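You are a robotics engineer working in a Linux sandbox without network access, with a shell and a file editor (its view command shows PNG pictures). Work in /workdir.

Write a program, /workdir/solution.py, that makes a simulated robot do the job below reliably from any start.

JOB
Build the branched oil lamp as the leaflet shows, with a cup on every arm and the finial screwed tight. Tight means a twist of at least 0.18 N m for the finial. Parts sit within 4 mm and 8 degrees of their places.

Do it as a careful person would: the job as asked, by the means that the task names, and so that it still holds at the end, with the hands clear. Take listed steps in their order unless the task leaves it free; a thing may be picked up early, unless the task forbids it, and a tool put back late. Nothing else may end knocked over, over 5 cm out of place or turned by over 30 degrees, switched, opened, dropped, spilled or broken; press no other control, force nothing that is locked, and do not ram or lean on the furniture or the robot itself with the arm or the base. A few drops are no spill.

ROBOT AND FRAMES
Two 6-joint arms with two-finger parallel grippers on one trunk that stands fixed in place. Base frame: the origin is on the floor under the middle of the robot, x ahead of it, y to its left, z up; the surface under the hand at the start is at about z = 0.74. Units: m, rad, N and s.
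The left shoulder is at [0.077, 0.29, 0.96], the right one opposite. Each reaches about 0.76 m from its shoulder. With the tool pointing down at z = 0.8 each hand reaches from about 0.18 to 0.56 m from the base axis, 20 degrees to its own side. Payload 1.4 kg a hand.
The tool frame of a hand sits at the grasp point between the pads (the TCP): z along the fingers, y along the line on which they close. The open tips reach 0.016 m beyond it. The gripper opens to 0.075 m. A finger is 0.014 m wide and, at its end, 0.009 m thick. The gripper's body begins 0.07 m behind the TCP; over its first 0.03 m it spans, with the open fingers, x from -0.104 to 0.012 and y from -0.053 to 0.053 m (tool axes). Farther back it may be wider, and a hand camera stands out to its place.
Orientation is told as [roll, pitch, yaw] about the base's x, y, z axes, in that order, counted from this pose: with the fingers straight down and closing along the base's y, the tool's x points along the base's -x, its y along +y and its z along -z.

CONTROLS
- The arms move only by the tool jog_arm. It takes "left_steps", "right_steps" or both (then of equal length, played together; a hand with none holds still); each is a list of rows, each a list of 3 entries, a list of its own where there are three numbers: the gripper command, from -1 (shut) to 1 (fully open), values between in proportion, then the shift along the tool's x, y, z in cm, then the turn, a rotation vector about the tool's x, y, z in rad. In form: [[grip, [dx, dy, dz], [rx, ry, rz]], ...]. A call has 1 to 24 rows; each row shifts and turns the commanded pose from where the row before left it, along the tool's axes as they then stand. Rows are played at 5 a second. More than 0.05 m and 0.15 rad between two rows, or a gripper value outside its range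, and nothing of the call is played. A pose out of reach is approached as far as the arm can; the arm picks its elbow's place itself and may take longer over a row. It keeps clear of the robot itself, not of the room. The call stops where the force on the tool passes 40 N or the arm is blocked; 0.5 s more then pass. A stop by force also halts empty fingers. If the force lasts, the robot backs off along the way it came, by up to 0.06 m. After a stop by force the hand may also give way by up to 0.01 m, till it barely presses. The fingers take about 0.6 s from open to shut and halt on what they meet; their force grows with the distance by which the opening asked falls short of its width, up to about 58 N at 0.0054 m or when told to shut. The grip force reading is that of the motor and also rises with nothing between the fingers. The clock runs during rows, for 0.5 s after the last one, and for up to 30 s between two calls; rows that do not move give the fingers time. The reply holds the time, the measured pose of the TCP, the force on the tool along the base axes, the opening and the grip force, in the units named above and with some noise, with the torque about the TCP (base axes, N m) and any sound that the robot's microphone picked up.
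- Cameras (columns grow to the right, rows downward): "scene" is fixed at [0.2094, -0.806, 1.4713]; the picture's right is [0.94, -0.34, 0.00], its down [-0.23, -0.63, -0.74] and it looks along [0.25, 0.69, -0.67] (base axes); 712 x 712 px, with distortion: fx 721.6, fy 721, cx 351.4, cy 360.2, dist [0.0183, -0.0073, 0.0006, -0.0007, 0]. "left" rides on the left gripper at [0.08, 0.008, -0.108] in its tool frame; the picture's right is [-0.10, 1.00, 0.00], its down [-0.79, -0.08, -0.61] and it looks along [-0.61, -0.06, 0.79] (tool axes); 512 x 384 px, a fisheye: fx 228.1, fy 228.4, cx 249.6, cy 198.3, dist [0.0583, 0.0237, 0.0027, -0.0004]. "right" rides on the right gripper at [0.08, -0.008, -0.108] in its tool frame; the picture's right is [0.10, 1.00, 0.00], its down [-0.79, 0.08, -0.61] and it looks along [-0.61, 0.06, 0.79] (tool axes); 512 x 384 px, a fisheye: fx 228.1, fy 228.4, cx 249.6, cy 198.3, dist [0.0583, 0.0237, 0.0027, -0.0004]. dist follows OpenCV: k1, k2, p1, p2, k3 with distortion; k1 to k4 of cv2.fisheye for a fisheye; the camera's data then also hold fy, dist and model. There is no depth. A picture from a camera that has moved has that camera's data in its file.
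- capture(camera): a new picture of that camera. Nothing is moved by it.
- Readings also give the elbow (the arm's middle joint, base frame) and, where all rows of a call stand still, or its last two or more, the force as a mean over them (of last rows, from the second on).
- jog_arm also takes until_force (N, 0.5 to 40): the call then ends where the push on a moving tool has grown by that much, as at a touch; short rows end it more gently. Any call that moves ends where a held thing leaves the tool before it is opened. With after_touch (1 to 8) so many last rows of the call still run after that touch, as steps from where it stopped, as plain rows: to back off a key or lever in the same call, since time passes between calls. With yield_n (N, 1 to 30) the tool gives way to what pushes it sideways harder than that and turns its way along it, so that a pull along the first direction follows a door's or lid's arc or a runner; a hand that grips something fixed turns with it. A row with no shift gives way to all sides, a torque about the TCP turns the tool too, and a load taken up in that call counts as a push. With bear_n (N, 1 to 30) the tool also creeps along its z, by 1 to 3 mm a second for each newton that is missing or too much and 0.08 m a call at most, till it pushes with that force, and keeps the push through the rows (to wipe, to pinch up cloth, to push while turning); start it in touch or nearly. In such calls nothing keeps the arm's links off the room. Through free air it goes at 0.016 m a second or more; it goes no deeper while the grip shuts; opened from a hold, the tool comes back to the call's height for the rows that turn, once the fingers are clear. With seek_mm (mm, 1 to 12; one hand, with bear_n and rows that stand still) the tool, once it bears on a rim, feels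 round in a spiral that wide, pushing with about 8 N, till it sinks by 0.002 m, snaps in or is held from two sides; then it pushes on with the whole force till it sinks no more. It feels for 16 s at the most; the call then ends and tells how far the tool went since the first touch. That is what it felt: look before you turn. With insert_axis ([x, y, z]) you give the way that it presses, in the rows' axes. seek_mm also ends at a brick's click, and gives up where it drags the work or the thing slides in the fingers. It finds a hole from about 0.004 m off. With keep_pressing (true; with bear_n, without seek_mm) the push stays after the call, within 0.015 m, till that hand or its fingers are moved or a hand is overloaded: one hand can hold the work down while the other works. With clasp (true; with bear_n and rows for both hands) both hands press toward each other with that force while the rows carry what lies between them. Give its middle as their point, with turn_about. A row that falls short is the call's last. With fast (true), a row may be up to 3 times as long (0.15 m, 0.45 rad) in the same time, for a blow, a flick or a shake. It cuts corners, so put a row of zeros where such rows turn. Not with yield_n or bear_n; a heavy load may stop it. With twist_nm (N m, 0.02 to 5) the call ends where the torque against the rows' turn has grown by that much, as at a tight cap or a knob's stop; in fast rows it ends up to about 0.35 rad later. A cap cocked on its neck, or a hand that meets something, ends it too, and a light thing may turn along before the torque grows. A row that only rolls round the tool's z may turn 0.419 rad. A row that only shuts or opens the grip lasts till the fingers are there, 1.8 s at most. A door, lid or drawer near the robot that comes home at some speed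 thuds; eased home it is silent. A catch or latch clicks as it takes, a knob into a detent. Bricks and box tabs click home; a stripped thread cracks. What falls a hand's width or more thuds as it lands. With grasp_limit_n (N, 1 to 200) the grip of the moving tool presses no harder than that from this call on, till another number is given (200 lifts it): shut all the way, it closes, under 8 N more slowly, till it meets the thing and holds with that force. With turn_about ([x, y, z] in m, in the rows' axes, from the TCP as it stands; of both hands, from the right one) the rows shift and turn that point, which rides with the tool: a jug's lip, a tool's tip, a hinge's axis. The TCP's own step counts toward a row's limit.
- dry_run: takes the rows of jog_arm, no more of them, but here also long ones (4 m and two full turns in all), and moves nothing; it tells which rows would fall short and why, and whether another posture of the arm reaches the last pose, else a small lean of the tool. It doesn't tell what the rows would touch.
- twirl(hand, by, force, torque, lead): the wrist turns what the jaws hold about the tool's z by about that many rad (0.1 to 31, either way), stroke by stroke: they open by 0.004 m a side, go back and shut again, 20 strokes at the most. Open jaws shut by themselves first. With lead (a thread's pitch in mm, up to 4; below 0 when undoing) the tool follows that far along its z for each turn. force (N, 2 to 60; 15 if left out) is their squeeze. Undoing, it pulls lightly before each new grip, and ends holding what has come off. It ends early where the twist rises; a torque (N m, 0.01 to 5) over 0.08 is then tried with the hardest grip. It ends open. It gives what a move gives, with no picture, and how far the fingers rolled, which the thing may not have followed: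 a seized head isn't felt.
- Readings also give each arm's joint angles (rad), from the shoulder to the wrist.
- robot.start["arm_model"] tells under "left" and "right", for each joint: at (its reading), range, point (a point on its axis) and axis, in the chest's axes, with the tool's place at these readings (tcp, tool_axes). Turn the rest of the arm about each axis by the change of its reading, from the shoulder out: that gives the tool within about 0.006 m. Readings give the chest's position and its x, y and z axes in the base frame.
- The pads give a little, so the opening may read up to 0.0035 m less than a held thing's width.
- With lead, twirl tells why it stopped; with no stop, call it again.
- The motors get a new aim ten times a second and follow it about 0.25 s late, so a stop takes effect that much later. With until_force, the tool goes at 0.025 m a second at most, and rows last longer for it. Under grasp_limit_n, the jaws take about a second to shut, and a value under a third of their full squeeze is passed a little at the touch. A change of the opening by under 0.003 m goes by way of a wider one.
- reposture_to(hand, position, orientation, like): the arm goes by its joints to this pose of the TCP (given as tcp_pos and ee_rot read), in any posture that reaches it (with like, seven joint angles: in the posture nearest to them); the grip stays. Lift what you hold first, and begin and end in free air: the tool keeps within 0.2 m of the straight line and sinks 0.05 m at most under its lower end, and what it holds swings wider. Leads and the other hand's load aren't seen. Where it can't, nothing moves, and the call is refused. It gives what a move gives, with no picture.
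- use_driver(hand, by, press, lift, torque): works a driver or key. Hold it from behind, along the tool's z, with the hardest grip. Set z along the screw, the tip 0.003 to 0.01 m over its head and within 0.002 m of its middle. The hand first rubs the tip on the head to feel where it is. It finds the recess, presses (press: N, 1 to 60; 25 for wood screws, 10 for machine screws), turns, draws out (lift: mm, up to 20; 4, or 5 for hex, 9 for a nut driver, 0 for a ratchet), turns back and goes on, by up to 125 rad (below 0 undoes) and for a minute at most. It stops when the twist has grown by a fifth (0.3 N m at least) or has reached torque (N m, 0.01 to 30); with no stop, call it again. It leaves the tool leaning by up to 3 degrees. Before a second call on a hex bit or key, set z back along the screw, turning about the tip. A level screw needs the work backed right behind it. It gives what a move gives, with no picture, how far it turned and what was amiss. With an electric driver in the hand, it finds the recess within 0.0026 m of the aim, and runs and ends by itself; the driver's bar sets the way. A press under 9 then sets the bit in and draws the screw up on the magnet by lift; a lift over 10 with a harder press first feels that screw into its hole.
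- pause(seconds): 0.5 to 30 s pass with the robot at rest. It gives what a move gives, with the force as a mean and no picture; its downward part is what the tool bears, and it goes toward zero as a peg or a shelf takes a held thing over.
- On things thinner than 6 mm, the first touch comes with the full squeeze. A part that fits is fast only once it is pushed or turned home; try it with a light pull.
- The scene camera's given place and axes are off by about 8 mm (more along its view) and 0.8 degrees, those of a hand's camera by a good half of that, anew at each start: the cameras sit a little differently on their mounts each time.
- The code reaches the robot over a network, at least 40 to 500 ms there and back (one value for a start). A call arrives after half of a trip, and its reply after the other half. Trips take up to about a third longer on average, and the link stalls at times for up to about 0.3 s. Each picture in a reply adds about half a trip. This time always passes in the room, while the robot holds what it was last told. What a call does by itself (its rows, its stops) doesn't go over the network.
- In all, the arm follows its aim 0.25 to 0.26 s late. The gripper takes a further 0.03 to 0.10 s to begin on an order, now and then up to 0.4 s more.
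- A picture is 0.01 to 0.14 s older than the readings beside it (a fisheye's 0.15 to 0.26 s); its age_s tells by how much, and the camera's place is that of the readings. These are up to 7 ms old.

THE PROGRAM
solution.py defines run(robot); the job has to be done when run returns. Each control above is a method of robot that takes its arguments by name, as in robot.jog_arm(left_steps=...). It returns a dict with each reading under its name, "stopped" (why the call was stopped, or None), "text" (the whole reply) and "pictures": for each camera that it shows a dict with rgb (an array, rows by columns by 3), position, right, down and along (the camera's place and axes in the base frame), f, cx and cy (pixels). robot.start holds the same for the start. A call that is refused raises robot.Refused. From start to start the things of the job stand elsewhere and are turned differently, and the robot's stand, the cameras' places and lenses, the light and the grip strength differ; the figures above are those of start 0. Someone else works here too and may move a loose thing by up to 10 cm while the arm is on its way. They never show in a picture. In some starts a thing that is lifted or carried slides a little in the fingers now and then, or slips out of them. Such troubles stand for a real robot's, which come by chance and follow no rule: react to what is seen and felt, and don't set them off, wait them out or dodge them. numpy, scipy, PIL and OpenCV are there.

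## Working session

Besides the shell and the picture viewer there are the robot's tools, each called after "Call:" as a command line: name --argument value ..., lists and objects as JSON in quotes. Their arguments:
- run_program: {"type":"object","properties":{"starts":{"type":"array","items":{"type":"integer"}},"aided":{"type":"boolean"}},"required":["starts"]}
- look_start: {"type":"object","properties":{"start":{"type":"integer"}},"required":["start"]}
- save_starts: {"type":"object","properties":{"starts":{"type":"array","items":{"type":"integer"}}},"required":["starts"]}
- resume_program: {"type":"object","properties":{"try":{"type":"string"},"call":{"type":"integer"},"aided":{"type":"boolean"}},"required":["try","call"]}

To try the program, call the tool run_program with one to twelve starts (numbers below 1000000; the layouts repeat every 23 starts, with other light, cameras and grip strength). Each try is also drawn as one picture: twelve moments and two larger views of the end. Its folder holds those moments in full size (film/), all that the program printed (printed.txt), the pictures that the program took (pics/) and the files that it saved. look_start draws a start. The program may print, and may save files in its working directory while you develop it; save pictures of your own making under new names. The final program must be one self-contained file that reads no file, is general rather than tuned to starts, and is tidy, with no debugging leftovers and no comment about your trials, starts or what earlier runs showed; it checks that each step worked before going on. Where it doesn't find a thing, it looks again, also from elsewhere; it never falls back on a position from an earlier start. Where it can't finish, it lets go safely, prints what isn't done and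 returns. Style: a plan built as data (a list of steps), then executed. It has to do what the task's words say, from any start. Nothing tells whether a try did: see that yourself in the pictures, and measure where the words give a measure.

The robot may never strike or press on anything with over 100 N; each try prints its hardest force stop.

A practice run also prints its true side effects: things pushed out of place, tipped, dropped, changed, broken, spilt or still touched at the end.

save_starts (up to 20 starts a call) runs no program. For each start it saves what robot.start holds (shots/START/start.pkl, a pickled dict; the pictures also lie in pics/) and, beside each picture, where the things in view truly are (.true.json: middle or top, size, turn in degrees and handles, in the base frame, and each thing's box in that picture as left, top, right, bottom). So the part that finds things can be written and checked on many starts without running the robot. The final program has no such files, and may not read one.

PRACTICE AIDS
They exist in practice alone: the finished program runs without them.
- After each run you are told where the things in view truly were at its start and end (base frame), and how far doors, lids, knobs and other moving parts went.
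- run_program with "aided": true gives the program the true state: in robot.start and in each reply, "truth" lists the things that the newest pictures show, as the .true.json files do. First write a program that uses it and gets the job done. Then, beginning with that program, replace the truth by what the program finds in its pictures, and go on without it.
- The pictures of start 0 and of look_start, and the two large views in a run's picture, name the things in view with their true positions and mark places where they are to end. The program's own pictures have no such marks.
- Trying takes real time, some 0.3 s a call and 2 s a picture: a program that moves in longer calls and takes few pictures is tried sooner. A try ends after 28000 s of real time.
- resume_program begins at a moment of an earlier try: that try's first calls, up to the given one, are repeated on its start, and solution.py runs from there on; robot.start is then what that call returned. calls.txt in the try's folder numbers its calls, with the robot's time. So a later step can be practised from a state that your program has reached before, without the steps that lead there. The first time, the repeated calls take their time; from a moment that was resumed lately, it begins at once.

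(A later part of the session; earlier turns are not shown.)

```bash
cd /workdir; cat src/plan.py
```

```text
# ---------------------------------------------------------------- where the parts belong

ROD_TOP = 0.218
HEIGHTS = {'dish': 0.024, 'short baluster': 0.046, 'cross hub': 0.076, 'tall baluster': 0.094,
           'straight hub': 0.154, 'bowl': 0.172, 'finial': 0.2086}
HUBS = {'long arm': ('cross hub', 4), 'short arm': ('straight hub', 2)}
REACH = {'long arm': 0.085, 'short arm': 0.0486}


def turns(n):
    return pose(spin(2, np.arange(n) * 2 * np.pi / n))


def lead(kind):
    """How far above its seat a part first meets its host."""
    return ROD_TOP - HEIGHTS[kind] if kind in HEIGHTS else 0.0157 if kind in HUBS else 0.0075


def hover(kind):
    """How far above its host a part is brought through free air."""
    return 0.009 if kind == 'finial' else 0.025


def free_seats(bench, kind):
    """The hosts that have room for a part, and the poses that it may take on them."""
    lamp = bench.lamp.family
    if kind in HEIGHTS:
        return [(lamp[1], shift(z=HEIGHTS[kind]) @ turn) for turn in turns(4 if 'hub' in kind else 72)]
    if kind in HUBS:
        hub = next(thing for thing in lamp if thing.kind == HUBS[kind][0])
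        seats = turns(HUBS[kind][1]) @ shift(x=SOCKET / 1000, z=0.018)
        return [(hub, seat) for seat in seats if all(gap(seat, arm.at)[0] > 0.012 for arm in hub.guests)]
    return [(arm, shift(x=REACH[arm.kind], z=0.0245) @ turn) for arm in lamp if arm.kind in HUBS and not arm.guests
            for turn in turns(72)]


# ---------------------------------------------------------------- choosing grasps

SLACK = 0.007                       # how much wider than a part the fingers open to let it go
STANDOFF = 0.06                     # how far before a grasp the careful moves begin


class Stop:
    """Tool poses, one for each candidate of a plan, where a hand has to stand clear of obstacles.

    Obstacles without a table are given in a part's axes, and only the gripper counts against them."""
    LEAST, ENOUGH = 0.002, 0.008

    def __init__(self, hand, tools, width, obstacles):
        self.hand, self.tools, self.width, self.obstacles = hand, tools, np.minimum(width, Hand.OPEN), obstacles

    def strain(self, index):
        """How awkward the poses are for the arm; infinite where it can't stand."""
        if not self.obstacles.table:
            return 0.0
        tools = self.tools[index]
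        q, room = self.hand.rough_joints(tools)
        lowest = (tools[:, 2, :3] @ CORNERS.T).min(1) + tools[:, 2, 3] - np.abs(tools[:, 2, 1]) * self.width[index] / 2
        return np.where((room > 0.08) & (lowest > TABLE), 0.03 / np.maximum(room - 0.04, 0.04)
                        + 0.1 * np.abs(q[:, 4] - np.pi / 2), np.inf)

    def room(self, index):
        hand, tools, width = self.hand, self.tools[index], self.width[index]
        solids = hand.solids(hand.joints(tools)[0], width) if self.obstacles.table else gripper(hand.side, tools, width)
        return self.obstacles.room(solids, self.ENOUGH, self.LEAST)


def sift(cost, stops, wanted=10, patience=4000):
    """The candidates that pass all stops, the best first, and their costs."""
    index = np.nonzero(np.isfinite(cost))[0]
    cost = cost[index]
    for stop in stops:
        cost = cost + stop.strain(index) / np.sqrt(len(stops))
        index, cost = index[np.isfinite(cost)], cost[np.isfinite(cost)]
    room, tried = np.zeros(len(index)), np.arange(min(patience, len(index)))
    ranks = np.argsort(cost)[tried + ((tried / patience) ** 2 * (len(index) - len(tried))).astype(int)]
    for batch in np.split(ranks, [50, 150, 300, 600, 1000, 1500, 2200, 3000]):
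        room[batch] = Stop.ENOUGH
        for stop in stops:
            batch = batch[room[batch] > Stop.LEAST]
            if len(batch):
                room[batch] = np.minimum(room[batch], stop.room(index[batch]))
        if (room > Stop.LEAST).sum() >= 3 * wanted or (room > 0.005).sum() >= wanted:
            break
    cost = cost + 0.0025 / np.maximum(room, 1e-6)
    passed = np.nonzero(room > Stop.LEAST)[0]
    passed = passed[np.argsort(cost[passed])]
    return index[passed], cost[passed]


class Snug(Stop):
    """The fingers on a part, or drawn back from it: they may come as close as they like, but must not touch."""

    def __init__(self, hand, thing, grasps, back=0.0):
        skin = apply(inv(thing.place), skin_of([member.solid for member in thing.family]))
        super().__init__(hand, drawn_back(grasps.tools, back), grasps.width + (SLACK - 0.002 if back else 0.002),
                         Obstacles((skin, 0), table=False))

    def room(self, index):
        solids = gripper(self.hand.side, self.tools[index], self.width[index])
        return np.where(self.obstacles.room(solids, 0.001, -0.0005) > -0.0005, self.ENOUGH, 0.0)


def taking(bench, hand, thing, grasps):
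    """The stops of a hand that takes a part from where it is."""
    tools, obstacles = thing.place @ grasps.tools, bench.obstacles()
    return [Stop(hand, drawn_back(tools, back), grasps.opening, obstacles) for back in (0, STANDOFF, 0.025)] + [
        Snug(hand, thing, grasps), Stop(hand, moved(tools, 0.04 * EZ), grasps.width, bench.obstacles(thing.family))]


class Mount:
    """How parts get mounted: with which grasps, on which seats, and let go how far above them.

    Once a part is on the rod, the hand may pivot about its pads, so that the rod passes the gripper's body."""
    PIVOT_HEIGHT = 0.16

    def __init__(self, hand, kind, grasps, hosts, seats, drop, pivot):
        self.hand, self.kind, self.grasps, self.hosts, self.seats = hand, kind, grasps, hosts, seats
        self.drop, self.pivot, self.cost = drop, pivot, grasps.cost + 25 * drop + 0.4 * (pivot != 0) + 0.3 * np.abs(pivot)

    def __getitem__(self, k):
        return Mount(self.hand, self.kind, self.grasps[k], self.hosts[k], self.seats[k], self.drop[k], self.pivot[k])

    @classmethod
    def drawn(cls, bench, hand, kind, grasps):
        hosts, seats = map(np.array, zip(*free_seats(bench, kind)))
        rng, n, low = bench.rng, len(grasps), HEIGHTS.get(kind, 1) < 0.1
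        which = rng.integers(0, len(seats), n)
        drop = low * np.maximum(rng.uniform(-0.03, 0.04, n), 0)
        lean = np.arctan2(-grasps.tools[:, 2, 0], -grasps.tools[:, 2, 2])
        pivot = low * (rng.random(n) < 0.7) * (lean - rng.uniform(0.98, 1.25, n))
        return cls(hand, kind, grasps, hosts[which], seats[which], drop, pivot)

    @property
    def turning(self):
        """The height over its seat at which the hand pivots about the part."""
        return np.maximum(self.PIVOT_HEIGHT - HEIGHTS.get(self.kind, 1) - self.grasps.pinch[..., 2], self.drop)

    def aim(self, height):
        """The tool's pose with the held part at a height over its seat."""
        return moved(self.hosts.place @ self.seats, height * EZ) @ self.hand.grasp

    def stops(self, thing, obstacles):
        places = {host: host.place for host in set(self.hosts)}
        seats, hand, grasps = np.reshape([places[host] for host in self.hosts], (-1, 4, 4)) @ self.seats, self.hand, self.grasps
        after, turning = grasps.pivoted(self.pivot), self.turning

        def stop(grasps, height, back=0.0, slack=0.0):
            tools = drawn_back(moved(seats, np.multiply.outer(height, EZ)) @ grasps.tools, back)
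            return Stop(hand, tools, grasps.width + slack, obstacles)

        return [stop(after, self.drop, slack=SLACK), stop(grasps, lead(self.kind) + hover(self.kind)), stop(grasps, turning),
                stop(after, turning), stop(after, (turning + self.drop) / 2), stop(after, self.drop, 0.02, SLACK),
                stop(after, self.drop, 0.045, SLACK)] + [Snug(hand, thing, after, back) for back in (0, 0.012, 0.024)]


def plan_mounts(bench, hand, thing, grasps, stops=(), wanted=10):
    """Ways to mount a part with some of these grasps, which also pass some more stops; the best first."""
    mounts = Mount.drawn(bench, hand, thing.kind, grasps)
    index, mounts.cost = sift(mounts.cost, mounts.stops(thing, bench.obstacles([thing])) + list(stops), wanted)
    return [(cost, mounts[k]) for k, cost in zip(index, mounts.cost)]


def plan_direct(bench, hand, thing):
    """Ways for one hand to mount a part, after picking it up if it has not yet."""
    if thing.host is hand:
        return plan_mounts(bench, hand, thing, hand.hold.as_held(hand).repeated(4000)) if hand.hold.firm else []
    grasps = Grasps.drawn(thing.kind, bench.rng, True, thing.place)
    return plan_mounts(bench, hand, thing, grasps, taking(bench, hand, thing, grasps))


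class Laden(Stop):
    """A stop at which the part in the hand has to be clear of the obstacles too."""

    def __init__(self, hand, thing, places, grasps, obstacles):
        super().__init__(hand, places @ grasps.tools, grasps.width, obstacles)
        self.places, self.shape = places, thing.shape

    def room(self, index):
        cargo = self.obstacles.room([(self.shape, self.places[index])], self.ENOUGH + 0.004, self.LEAST)
        return np.minimum(super().room(index), cargo - 0.004)


def any_grasps(bench, hand, thing, count):
    """Grasps by which a part can be lifted, or the one by which it is held; and the stops on the way to them."""
    if thing.host is hand:
        return hand.hold.as_held(hand).repeated(count), []
    grasps = Grasps.drawn(thing.kind, bench.rng, False, thing.place)
    return grasps, taking(bench, hand, thing, grasps)


def plan_passes(bench, giver, thing, takes):
    """Ways to pass a part from hand to hand in the air: cost, the giver's grasp, the taker's, and the part's place."""
    (gives, stops), passes = any_grasps(bench, giver, thing, 1), []
    for take in takes:
        bulk = [solid for back in (0, 0.015, 0.03, STANDOFF) for width in (take.width, take.opening)
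                for solid in gripper(giver.other.side, drawn_back(take.tools, back), width)]
        near = Obstacles((skin_of(bulk), 0.001), table=False)
        apart = [Stop(giver, drawn_back(gives.tools, back), gives.width + SLACK, near) for back in (0, 0.015, 0.04)]
        for k, cost in list(zip(*sift(gives.cost, apart[:1] + stops + apart[1:], 4, 1500)))[:3]:
            passes += [(cost + extra, gives[k], take, place) for extra, place in meeting(bench, giver, thing, gives[k], take)]
            if passes:
                return passes
    return []


def meeting(bench, giver, thing, give, take, n=20000):
    """The best place, with its cost, at which both hands can hold a part at once; if there is one."""
    rng, taker, obstacles = bench.rng, giver.other, bench.obstacles([thing])
    R, middles = Rotation.random(n, rng).as_matrix(), rng.uniform((0.28, -0.1, 0.08), (0.52, 0.2, 0.22), (n, 3))
    places = pose(R, middles + TABLE * EZ - R @ thing.shape.middle)
    stops = [Stop(hand, drawn_back(places @ grasp.tools, back), np.full(n, grasp.opening), obstacles.wider(0.012))
             for hand, grasp, back in ((taker, take, 0), (giver, give, 0.05), (taker, take, STANDOFF))]
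    stops.append(Laden(giver, thing, places, give.repeated(n), obstacles.wider(0.012)))
    for k, cost in zip(*sift(4 * middles[:, 2], stops, 5, 600)):
        q = {hand: hand.joints(places[k] @ grasp.tools)[0] for hand, grasp in ((giver, give), (taker, take))}
        limbs = {hand: Obstacles((skin_of(hand.solids(q[hand])), 0), table=False) for hand in q}
        if all(limbs[hand.other].room(hand.solids(q[hand][None])[8:])[0] > 0.02 for hand in q):
            return [(cost, places[k])]
    return []


# ---------------------------------------------------------------- making room

def workplace(bench):
    """Where the lamp is best built: the right hand reaches all its seats there, and the left hand the cups'."""
    shape, at = bench.clutter.top
    spots = np.c_[np.arange(0.36, 0.5, 0.002), np.full(70, -0.11), np.full(70, TABLE)]
    rims = spots[:, None] + 0.074 * spin(2, np.arange(12) * np.pi / 6)[:, :, 0] - 0.02 * EZ
    return spots[(shape.depth(apply(inv(at), rims)) < 0).all(1).argmax()]


def leeway(bench, points):
    """How far the points lie outside the room that the lamp needs: round the workplace, and on its way there."""
    start, end, points = bench.lamp.at[:2, 3], workplace(bench)[:2], points[..., :2]
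    way = end - start
    nearest = start + np.clip((points - start) @ way / (way @ way + 1e-9), 0, 1)[..., None] * way
    return np.minimum(np.linalg.norm(points - end, axis=-1) - 0.115, np.linalg.norm(points - nearest, axis=-1) - 0.088)


def resting_places(bench, thing, sides, count):
    """Free places on the table for a part, handy for one of these hands: their poses, leans and costs.

    An arm is laid on its side, or leant over so far that it lies down by itself; the other parts stand."""
    rng, (top, at), shape = bench.rng, bench.clutter.top, thing.shape
    spots = rng.uniform((0.2, -0.62, TABLE), (0.62, 0.62, TABLE), (20000, 3))
    others = np.vstack([skin_of(bench.solids([thing])), bench.clutter.points])
    free = cKDTree(others[:, :2]).query(spots[:, :2])[0] - shape.radius
    edge = (top.skin[:, :2].max(0) - np.abs(apply(inv(at), spots)[:, :2])).min(1) - shape.radius
    aside = leeway(bench, spots) - shape.radius
    far = np.min([np.abs(np.linalg.norm((spots - shoulder(side))[:, :2], axis=1) - 0.34) for side in sides], 0)
    cost = 12 * np.maximum(far - 0.06, 0) + 25 * np.maximum(0.05 - free, 0) + 15 * np.maximum(0.06 - aside, 0)
    cost += np.linalg.norm(spots - thing.middle, axis=1) + 20 * np.maximum(0.04 - edge, 0)
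    usable = np.nonzero((free > 0.008) & (edge > 0.005) & (aside > 0.01))[0]
    chosen = usable[np.argsort(cost[usable])][(len(usable) * rng.random(count) ** 3).astype(int)]
    R, leans = spin(2, rng.uniform(-np.pi, np.pi, count)), np.zeros(count)
    if thing.kind in HUBS:
        side, leans = rng.integers(0, 2, count), np.maximum(rng.uniform(-0.8, 0.9, count), 0)
        R = R @ np.array([swing(down, -EZ) for down in shape.rests[:2]])[side]
        R = R @ spin(0, np.sign(shape.rests[side, 1]) * leans)
    p = spots[chosen] - R @ shape.middle
    p[:, 2] = TABLE - (R[:, 2] @ shape.skin[ConvexHull(shape.skin).vertices].T).min(1)
    return pose(R, p), leans, cost[chosen] + leans


def plan_stagings(bench, hand, thing, sides):
    """Ways for a hand to put a part somewhere handier: cost, grasp, place, and how far it leans there."""
    (grasps, stops), obstacles = any_grasps(bench, hand, thing, 1), bench.obstacles([thing])
    index, cost = sift(grasps.cost, stops, 15) if stops else ([0], np.zeros(1))
    if not len(index):
        return []
    which = bench.rng.integers(0, len(index), 30000)
    grasps, (places, leans, extra) = grasps[index][which], resting_places(bench, thing, sides, len(which))
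    stops = [Stop(hand, drawn_back(moved(places, 0.002 * EZ) @ grasps.tools, back), grasps.width + SLACK, obstacles)
             for back in (0, 0.045)] + [Laden(hand, thing, moved(places, 0.03 * EZ), grasps, obstacles)]
    return [(c, grasps[k], places[k], leans[k]) for k, c in zip(*sift(cost[which] + extra, stops, 5))]


def plan_slides(bench, hand):
    """Ways for a hand to slide the lamp to the workplace by its rod: cost, grasp and the place where it ends."""
    foot, obstacles = bench.lamp, bench.obstacles(bench.lamp.family)
    grasps = Grasps.drawn('foot', bench.rng, True, foot.at)
    turn = bench.rng.uniform(-0.7, 0.7, len(grasps))
    ends = pose(spin(2, turn) @ foot.at[:3, :3], workplace(bench))
    askew = wrap(4 * (np.arctan2(ends[:, 1, 0], ends[:, 0, 0]) - 0.45)) / 4
    halfway = pose(spin(2, turn / 2) @ foot.at[:3, :3], (foot.at[:3, 3] + workplace(bench)) / 2)
    stops = taking(bench, hand, foot, grasps) + [
        Stop(hand, drawn_back(places @ grasps.tools, back), grasps.width + SLACK, obstacles.wider(0.006))
        for places, back in ((ends, 0), (ends, 0.045), (halfway, 0))]
    cost = grasps.cost + 12 * grasps.pinch[:, 2] + 0.5 * np.abs(turn) + 3 * askew ** 2
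    return [(c, grasps[k], ends[k]) for k, c in zip(*sift(cost, stops, 5))]
```

```bash
cd /workdir; cat src/skills.py src/job.py exp/dbg.py
```

```text
# ---------------------------------------------------------------- taking and putting

FIRM, LIGHT = 30, 12                # grip forces
SEATED = spread((0.6, 0.6, 1.5), (2, 2, 4))


def in_hand(hand, thing, place):
    """Makes a thing the hand's own. Between the pads it may slide and swing, but hardly across them."""
    thing.put(hand, place, spread((2, 0.7, 2), (1, 4, 1), inv(hand.tool) @ place))


def reach_for(bench, hand, thing, grasp):
    """Brings the open fingers round a thing, by what the hand's camera shows."""
    hand.grip(grasp.opening)
    bench.go(hand, drawn_back(thing.place @ grasp.tools, STANDOFF))
    for back in (0.02, 0.0):
        view = bench.eyes.look(hand)
        gone = [] if thing.host else list(bench.gone(view))
        if thing not in gone and not bench.confirm(thing, [view] + [hand.other.view] * bool(thing.host)):
            gone.append(thing)
        for lost in gone:
            if not lost.host:
                bench.lose(lost)
        if gone:
            raise Trouble(f'the {gone[0].kind} is not where it was')
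        if thing is bench.lamp:
            bench.refit(thing.family[:2], [view])
        hand.settle(drawn_back(thing.place @ grasp.tools, back), 0.002 if back else 0.0012)


def take_hold(hand, thing, grasp, force=FIRM):
    pinch = apply(inv(hand.tool) @ thing.place, grasp.pinch)
    place = moved(thing.place, -pinch[1] * hand.tool[:3, 1])
    hand.grip(0.0, grasp_limit_n=force)
    if not -0.005 < hand.width - grasp.width < 0.003:
        hand.grip(grasp.opening)
        hand.glide(drawn_back(hand.tool, STANDOFF))
        raise Trouble(f'the fingers did not close on the {thing.kind} as they should')
    hand.hold = grasp
    in_hand(hand, thing, place)


def check_hold(bench, hand, others=()):
    """Makes sure that a hand still holds its part, and finds how the part sits in the fingers."""
    thing = hand.load
    if hand.width < 0.003:
        bench.lose(thing)
        raise Trouble(f'the {thing.kind} slipped out of the fingers')
    if not bench.confirm(thing, [bench.eyes.look(hand), *others]):
        raise Trouble(f'the {thing.kind} does not sit in the fingers as it should')


def pick(bench, hand, thing, grasp):
    reach_for(bench, hand, thing, grasp)
    take_hold(hand, thing, grasp)
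    hand.glide(moved(hand.tool, 0.04 * EZ))
    check_hold(bench, hand)


def let_go(hand, host, place, doubt):
    hand.grip(hand.hold.width + SLACK)
    hand.load.put(host, place, doubt)
    hand.glide(drawn_back(hand.tool, 0.045))


def put_down(bench, hand, place, lean):
    thing = hand.load
    bench.go(hand, moved(place, 0.03 * EZ) @ hand.grasp)
    check_hold(bench, hand)
    hand.settle(moved(place, 0.006 * EZ) @ hand.grasp, 0.002)
    hand.glide(moved(place, -0.002 * EZ) @ hand.grasp, 0.004)
    if thing.kind in HUBS:
        touch = thing.shape.skin[(thing.shape.skin @ place[2, :3]).argmin()]
        place = place @ shift(*touch) @ pose(spin(0, np.sign(place[2, 1]) * lean)) @ shift(*-touch)
        place[2, 3] = TABLE - (thing.shape.skin @ place[2, :3]).min()
    let_go(hand, None, place, spread(3, 4) if thing.kind in HUBS else STANDING)
    if not bench.confirm(thing, [bench.eyes.look(hand)]):
        bench.lose(thing)
        bench.find_missing()


def slide(bench, hand, grasp, goal):
    """Slides the lamp over the table by its rod, taking a part of its weight."""
    foot = bench.lamp
    reach_for(bench, hand, foot, grasp)
    take_hold(hand, foot, grasp, 200)
    for _ in range(2):
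        start = foot.place
        hand.follow([moved(between(start, goal, s), 0.008 * EZ) @ hand.grasp
                     for s in np.linspace(0, 1, 3 + pieces(gap(start, goal)[0], 0.01))])
        goal = moved(goal, (workplace(bench) - foot.place[:3, 3]) * (1, 1, 0))
    hand.glide(hand.tool)
    place = foot.place
    let_go(hand, None, pose(swing(place[:3, 2], EZ) @ place[:3, :3], np.r_[place[:2, 3], TABLE]), STANDING)
    bench.align_lamp()


def hand_over(bench, giver, take, place):
    taker, thing = giver.other, giver.load
    bench.go(giver, place @ giver.grasp)
    check_hold(bench, giver)
    reach_for(bench, taker, thing, take)
    take_hold(taker, thing, take)
    giver.grip(giver.hold.width + SLACK)
    giver.glide(drawn_back(giver.tool, 0.05))
    check_hold(bench, taker, [bench.eyes.look(giver)])
    bench.park(giver)


# ---------------------------------------------------------------- mounting

def across(hand, target, rise=0.4):
    """A liking for low lines of sight that cross that of a hand's camera."""
    own = unit((hand.place[:3, 3] - target) * (1, 1, 0))
    return lambda directions: -2.5 * (directions @ own) ** 2 - 4 * (directions[:, 2] - rise) ** 2


def line_up(bench, way):
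    """Brings a held part just over its seat by what the cameras show. The other hand watches an arm's peg."""
    hand, host, thing, top = way.hand, way.hosts, way.hand.load, lead(way.kind)
    bench.go(hand, way.aim(top + hover(way.kind)))
    watched = []
    if way.kind in HUBS:
        mouth = (host.place @ way.seats)[:3, 3] + 0.006 * EZ
        tools = (way.aim(top), way.aim(0), drawn_back(way.aim(0), 0.045))
        path = skin_of([solid for tool in tools for solid in hand.solids(hand.joints(tool)[0])])
        watched = bench.watch(hand.other, mouth, across(hand, mouth), 0.12, 0.04, Obstacles((path, 0.015)))
    check_hold(bench, hand, watched)
    for height in (0.004, 0.003, 0.003, 0.003, None):
        seen = bench.refit([thing, host], [hand.view] + watched)
        if borne_out(seen[host]) < 0.3:
            raise Trouble(f'the {host.kind} is not where it was')
        off = apply(inv(host.place @ way.seats) @ thing.place, -0.0157 * EZ * (way.kind in HUBS))
        log('  off', untwist(inv(host.place @ way.seats) @ thing.place) * U - [0, 0, top * 1000, 0, 0, 0])
        if height is None or height < 0.004 and np.hypot(*off[:2]) < 0.001:
            break
        hand.settle(way.aim(top + height), 0.001)
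        watched = [bench.eyes.look(hand.other) for _ in watched]
        bench.eyes.look(hand)


def sink(way, height, pace=0.01):
    """Lowers a part to a height over its seat; tells how far short of that it is held up."""
    hand = way.hand
    hand.glide(way.aim(height), pace, shake=True, until_force=15)
    return hand.tool[2, 3] - way.aim(height)[2, 3]


def feel_in(hand, force=10, seek=4):
    axis = hand.tool[:3, :3].T @ -EZ
    return hand.play([], 2, bear_n=force, seek_mm=seek, insert_axis=axis.tolist())


def plug(bench, way):
    """Puts an arm's peg into its socket, or a cup on its pin."""
    if sink(way, lead(way.kind) - 0.006, 0.003) > 0.003 or sink(way, -0.002, 0.003) > 0.005:
        feel_in(way.hand)


def thread(bench, way):
    """Lowers a part down the rod."""
    hand, thing, top = way.hand, way.hand.load, lead(way.kind)
    for height in (top - 0.012, top - 0.03):
        if sink(way, height, 0.005) > 0.006:
            hand.glide(way.aim(top + hover(way.kind)))
            raise Trouble(f'the {way.kind} does not go on the rod')
    if way.pivot:
        sink(way, way.turning)
        place, grasp = thing.place, hand.hold.as_held(hand)
        hand.grip(0.0, grasp_limit_n=LIGHT)
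        hand.follow([place @ grasp.pivoted(s * way.pivot).tools for s in np.linspace(0, 1, 12)])
        hand.grip(0.0, grasp_limit_n=FIRM)
        in_hand(hand, thing, place)
        check_hold(bench, hand)
    sink(way, way.drop - 0.001)


def seat(bench, way):
    """Mounts the part that a hand holds, lets it go, and checks that it sits right."""
    hand, host, thing = way.hand, way.hosts, way.hand.load
    line_up(bench, way)
    (thread if way.kind in HEIGHTS else plug)(bench, way)
    log('  end', untwist(inv(host.place @ way.seats) @ thing.place) * U)
    let_go(hand, host, host.place @ way.seats, SEATED)
    there = bench.confirm(thing, [bench.eyes.look(hand)])
    log('  seated', there, untwist(inv(way.seats) @ thing.at) * U)
    if not there:
        bench.lose(thing)
        raise Trouble(f'the {way.kind} does not sit on the {host.kind}')


# ---------------------------------------------------------------- the steps of the job

def cheapest(plans):
    return min(plans, key=lambda plan: plan[0], default=None)


def stage(bench, thing, sides):
    """Puts a part in a free place that is handy for one of these hands; tells whether there was a way."""
    if thing.host is None:
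        best = cheapest((cost, hand, grasp) for hand in bench.hands
                        for cost, grasp, _, _ in plan_stagings(bench, hand, thing, sides))
        if not best:
            return False
        pick(bench, best[1], thing, best[2])
    best = cheapest(plan_stagings(bench, thing.host, thing, sides))
    if not best:
        raise Trouble(f'there is no room to put the {thing.kind} down')
    put_down(bench, thing.host, *best[2:])
    return True


def handy_for(kind):
    """The hands that a part is best left for: arms reach the right hand by way of the left one."""
    return SIDES[:1] if kind in HUBS else SIDES if kind == 'cup' else SIDES[1:]


def find_parts(bench):
    if bench.eyes.map is None:
        bench.survey()
    bench.find_missing()
    if bench.missing()['foot']:
        raise Trouble('the foot is not to be seen')


def place_foot(bench):
    """Clears the workplace and the way there, and slides the foot to it."""
    for _ in range(16):
        things = sorted(bench.loose(), key=lambda thing: (thing.host is None, leeway(bench, thing.middle)))
        if not any(stage(bench, thing, handy_for(thing.kind)) for thing in things
                   if thing.host or leeway(bench, skin_of([thing.solid])).min() < 0):
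            break
    if np.linalg.norm(bench.lamp.at[:3, 3] - workplace(bench)) > 0.012:
        best = cheapest((cost, hand, grasp, end) for hand in bench.hands for cost, grasp, end in plan_slides(bench, hand))
        if not best:
            raise Trouble('neither hand can slide the foot')
        slide(bench, *best[1:])
    if np.linalg.norm(bench.lamp.at[:3, 3] - workplace(bench)) > 0.02:
        raise Trouble('the foot has not come to its place')


def best_pass(bench, thing):
    """The best way to bring a part to its seat by way of both hands, with the hand that has it first."""
    for giver in [thing.host] if thing.host else sorted(
            bench.hands, key=lambda hand: np.linalg.norm(shoulder(hand.side) - thing.middle)):
        grasps, stops = any_grasps(bench, giver, thing, 1)
        if not stops or len(sift(grasps.cost, stops, 1, 1500)[0]):
            mounts = plan_mounts(bench, giver.other, thing, Grasps.drawn(thing.kind, bench.rng, True), wanted=5)
            for plan in plan_passes(bench, giver, thing, [way.grasps for _, way in mounts[:2]]):
                return giver, *plan[1:]
    return None


def advance(bench, thing):
    """Takes a part one move further on a way to its seat; tells whether there was such a way."""
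    direct = cheapest(plan for hand in bench.hands if thing.host in (None, hand) for plan in plan_direct(bench, hand, thing))
    if direct:
        way = direct[1]
        seat(bench, way) if thing.host else pick(bench, way.hand, thing, way.grasps)
        return True
    passing = (thing.kind in HUBS or thing.place[2, 2] < 0.9 or thing.host) and best_pass(bench, thing)
    if passing:
        giver, give, take, place = passing
        hand_over(bench, giver, take, place) if thing.host else pick(bench, giver, thing, give)
    return bool(passing)


def mount(bench, kind, count):
    """Brings the number of parts of a kind on the lamp up to this count."""
    for _ in range(8):
        if sum(thing.kind == kind for thing in bench.lamp.family) >= count:
            return
        things = [hand.load for hand in bench.hands if hand.load] or sorted(
            bench.loose(kind), key=lambda thing: np.linalg.norm(thing.middle - bench.lamp.middle))
        sides = SIDES[:1] if kind in HUBS else SIDES[1:]
        if not any(advance(bench, thing) for thing in things) and not any(stage(bench, thing, sides) for thing in things):
            raise Trouble(f'no {kind} can be taken')
    raise Trouble(f'the {kind} does not get to its seat')


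PLAN = [('find the parts', find_parts, ()), ('place the foot', place_foot, ())] + [
    (f'mount {kind} {count}' if COUNTS[kind] > 1 else f'mount the {kind}', mount, (kind, count)) for kind, counts in (
        ('dish', [1]), ('short baluster', [1]), ('cross hub', [1]), ('long arm', [1, 2, 3, 4]), ('cup', [1, 2, 3, 4]),
        ('tall baluster', [1]), ('straight hub', [1]), ('short arm', [1, 2]), ('cup', [5, 6]), ('bowl', [1]),
        ('finial', [1])) for count in counts]


def attempt(bench, name, step, arguments):
    """Carries out a step, trying again where something goes wrong; tells whether it is done."""
    for _ in range(5):
        try:
            if bench.last_seen:
                bench.find_missing()
            step(bench, *arguments)
            return True
        except Trouble as trouble:
            print(f'{name}: {trouble}')
    return False


import pickle, time, io, os, sys, traceback, builtins
np.set_printoptions(precision=2,suppress=True,linewidth=170)
U=np.array([1000]*3+[57.3]*3)
class Counting:
    def __init__(s,robot,n=0): s._r,s.n,s.start,s.Refused,s.last=robot,n,robot.start,robot.Refused,robot.start; s.wait=0; s.t=0
    def __getattr__(s,name):
        f=getattr(s._r,name)
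        def call(**k):
            t=time.time(); s.n+=1; s.last=f(**k); s.wait+=time.time()-t; s.t=s.last.get('t',s.t)
            if s.last.get('truth'): s.truth=s.last['truth']
            if s.last.get('stopped'): log('   STOP',name,s.last['stopped'])
            return s.last
        return call
R=None; LOGF=open('log.txt','w'); T0=time.time()
def log(*a): builtins.print('%d|%.0f'%(R.n,R.t),*a,file=LOGF,flush=True)
def statics():
    d={('shape',k):v for k,v in SHAPES.items()}; d['robot',]=R
    d.update({('class',k):v for k,v in globals().items() if isinstance(v,type) and v.__module__==Thing.__module__})
    return d
def checkpoint(name,obj):
    ids={id(v):k for k,v in statics().items()}
    class P(pickle.Pickler):
        def persistent_id(s,o): return ids.get(id(o))
    for h in obj[0].hands:
        h.reply=None
        if h.view:
            for k in ('clear','shades','brass','evidence'): h.view.__dict__.pop(k,None)
        h.lens._grid=None
    import gzip
    with gzip.open(f'ck_{name}.pkl','wb',1) as f: P(f).dump((R.n,obj))
    log('checkpoint',name,'real %.0f wait %.0f cpu %.0f'%(time.time()-T0,R.wait,time.process_time()))
def restore(path):
    d=statics()
    class Un(pickle.Unpickler):
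        def persistent_load(s,k): return d[k]
    import gzip
    R.n,obj=Un(gzip.open(path,'rb')).load()
    for h in obj[0].hands:
        pass
    return obj
def overlay(s,px=256,half=None):
    T=s.relative(); c=apply(T,s.shape.middle); half=half or min(max(s.shape.radius*1.2,0.03),0.07)
    if s.shape is SHAPES['rod']: c,half=apply(T,np.array([0,0,0.19])),0.04
    z=unit(c); y=unit(EY-z*(z@EY)); x=np.cross(y,z)
    u,w=np.meshgrid(*[np.linspace(-half,half,px)]*2)
    im=cv2.remap(s.view.rgb,s.view.lens.project(c+u[...,None]*x+w[...,None]*y).astype(np.float32),None,cv2.INTER_CUBIC)
    if s.count:
        d=apply(T,s.shape.edges[s.index,0]); d=d*(np.linalg.norm(c)/(d@z))[:,None]
        for a,b in ((np.c_[d@x,d@y]+half)*(px-1)/2/half).round().astype(int):
            if 0<=a<px and 0<=b<px: im[b,a]=(0,255,0)
    return im
def snap(seen,tag=''):
    ims=[overlay(s) for S in seen.values() for s in S if s.count]
    if ims:
        im=np.hstack(ims[:6]).copy(); cv2.putText(im,f'{R.n} {tag}',(3,14),0,0.45,(0,255,255),1); os.makedirs('ov',exist_ok=True); cv2.imwrite(f'ov/{R.n:04d}{tag}.jpg',im[...,::-1])
_refit=Bench.refit
def refit(self,things,views,*a,**k):
    before={t:t.place for t in things}; seen=_refit(self,things,views,*a,**k)
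    log('  fit',' | '.join('%s %s l=%.2f s=%s'%(t.kind,(np.r_[t.middle-apply(before[t],t.shape.middle),rotvec(t.place[:3,:3]@before[t][:3,:3].T)]*U).round(1),likeness(S),','.join('%.2f/%d'%(s.support,s.count) for s in S)) for t,S in seen.items()),'loc',[int(v.marks is not None) for v in views])
    snap(seen); return seen
Bench.refit=refit
def tool_pose(pitch=0,yaw=0,p=(0,0,0),roll=0):
    return pose(spin(2,np.radians(yaw))@spin(1,-np.radians(pitch))@spin(0,np.radians(roll))@DOWN,p)
def truth(name): return [(t['centre'],t['yaw'],t['tilt']) for t in getattr(R,'truth',[]) if name in t['name']]
MOVES=[]
_play=Hand.play
def play(self,aims,rest=0,**o):
    q0,c0=self.q,inverse(self.side,self.command)[0]; r=_play(self,aims,rest,**o)
    MOVES.append(dict(n=R.n,side=self.side,c0=c0,q0=q0,c=inverse(self.side,self.command)[0],q=self.q,rows=len(aims),rest=rest,o=o,stop=r,load=self.load and self.load.kind,F=self.force))
    if 'bear_n' in o: log('   bear',[l for l in self.reply['text'].split('\n') if not l.startswith(('left_','right_','chest','truth'))])
    return r
Hand.play=play
_settle=Hand.settle; _glide=Hand.glide; SET=[]
def settle(self,tool,*a,**k):
    SET[:]=[0]
    try: _settle(self,tool,*a,**k)
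    finally: log('   settle',*SET[1:]); SET[:]=[]
def glide(self,tool,*a,**k):
    r=_glide(self,tool,*a,**k); e=((self.tool[:3,3]-tool[:3,3])*1e3).round(1)
    if SET: SET.append(e)
    else: log('   glide',e,'F',self.force.round(0),'w %.1f'%(self.width*1e3),r or '')
    return r
Hand.settle,Hand.glide=settle,glide
def run(robot):
    global R
    R=Counting(robot)
    try: main(R)
    except Exception: log(traceback.format_exc()); builtins.print('EXC',traceback.format_exc()[-300:])
    pickle.dump(MOVES,open('moves.pkl','wb'))
    log('end real %.0f wait %.0f cpu %.0f'%(time.time()-T0,R.wait,time.process_time()))
```

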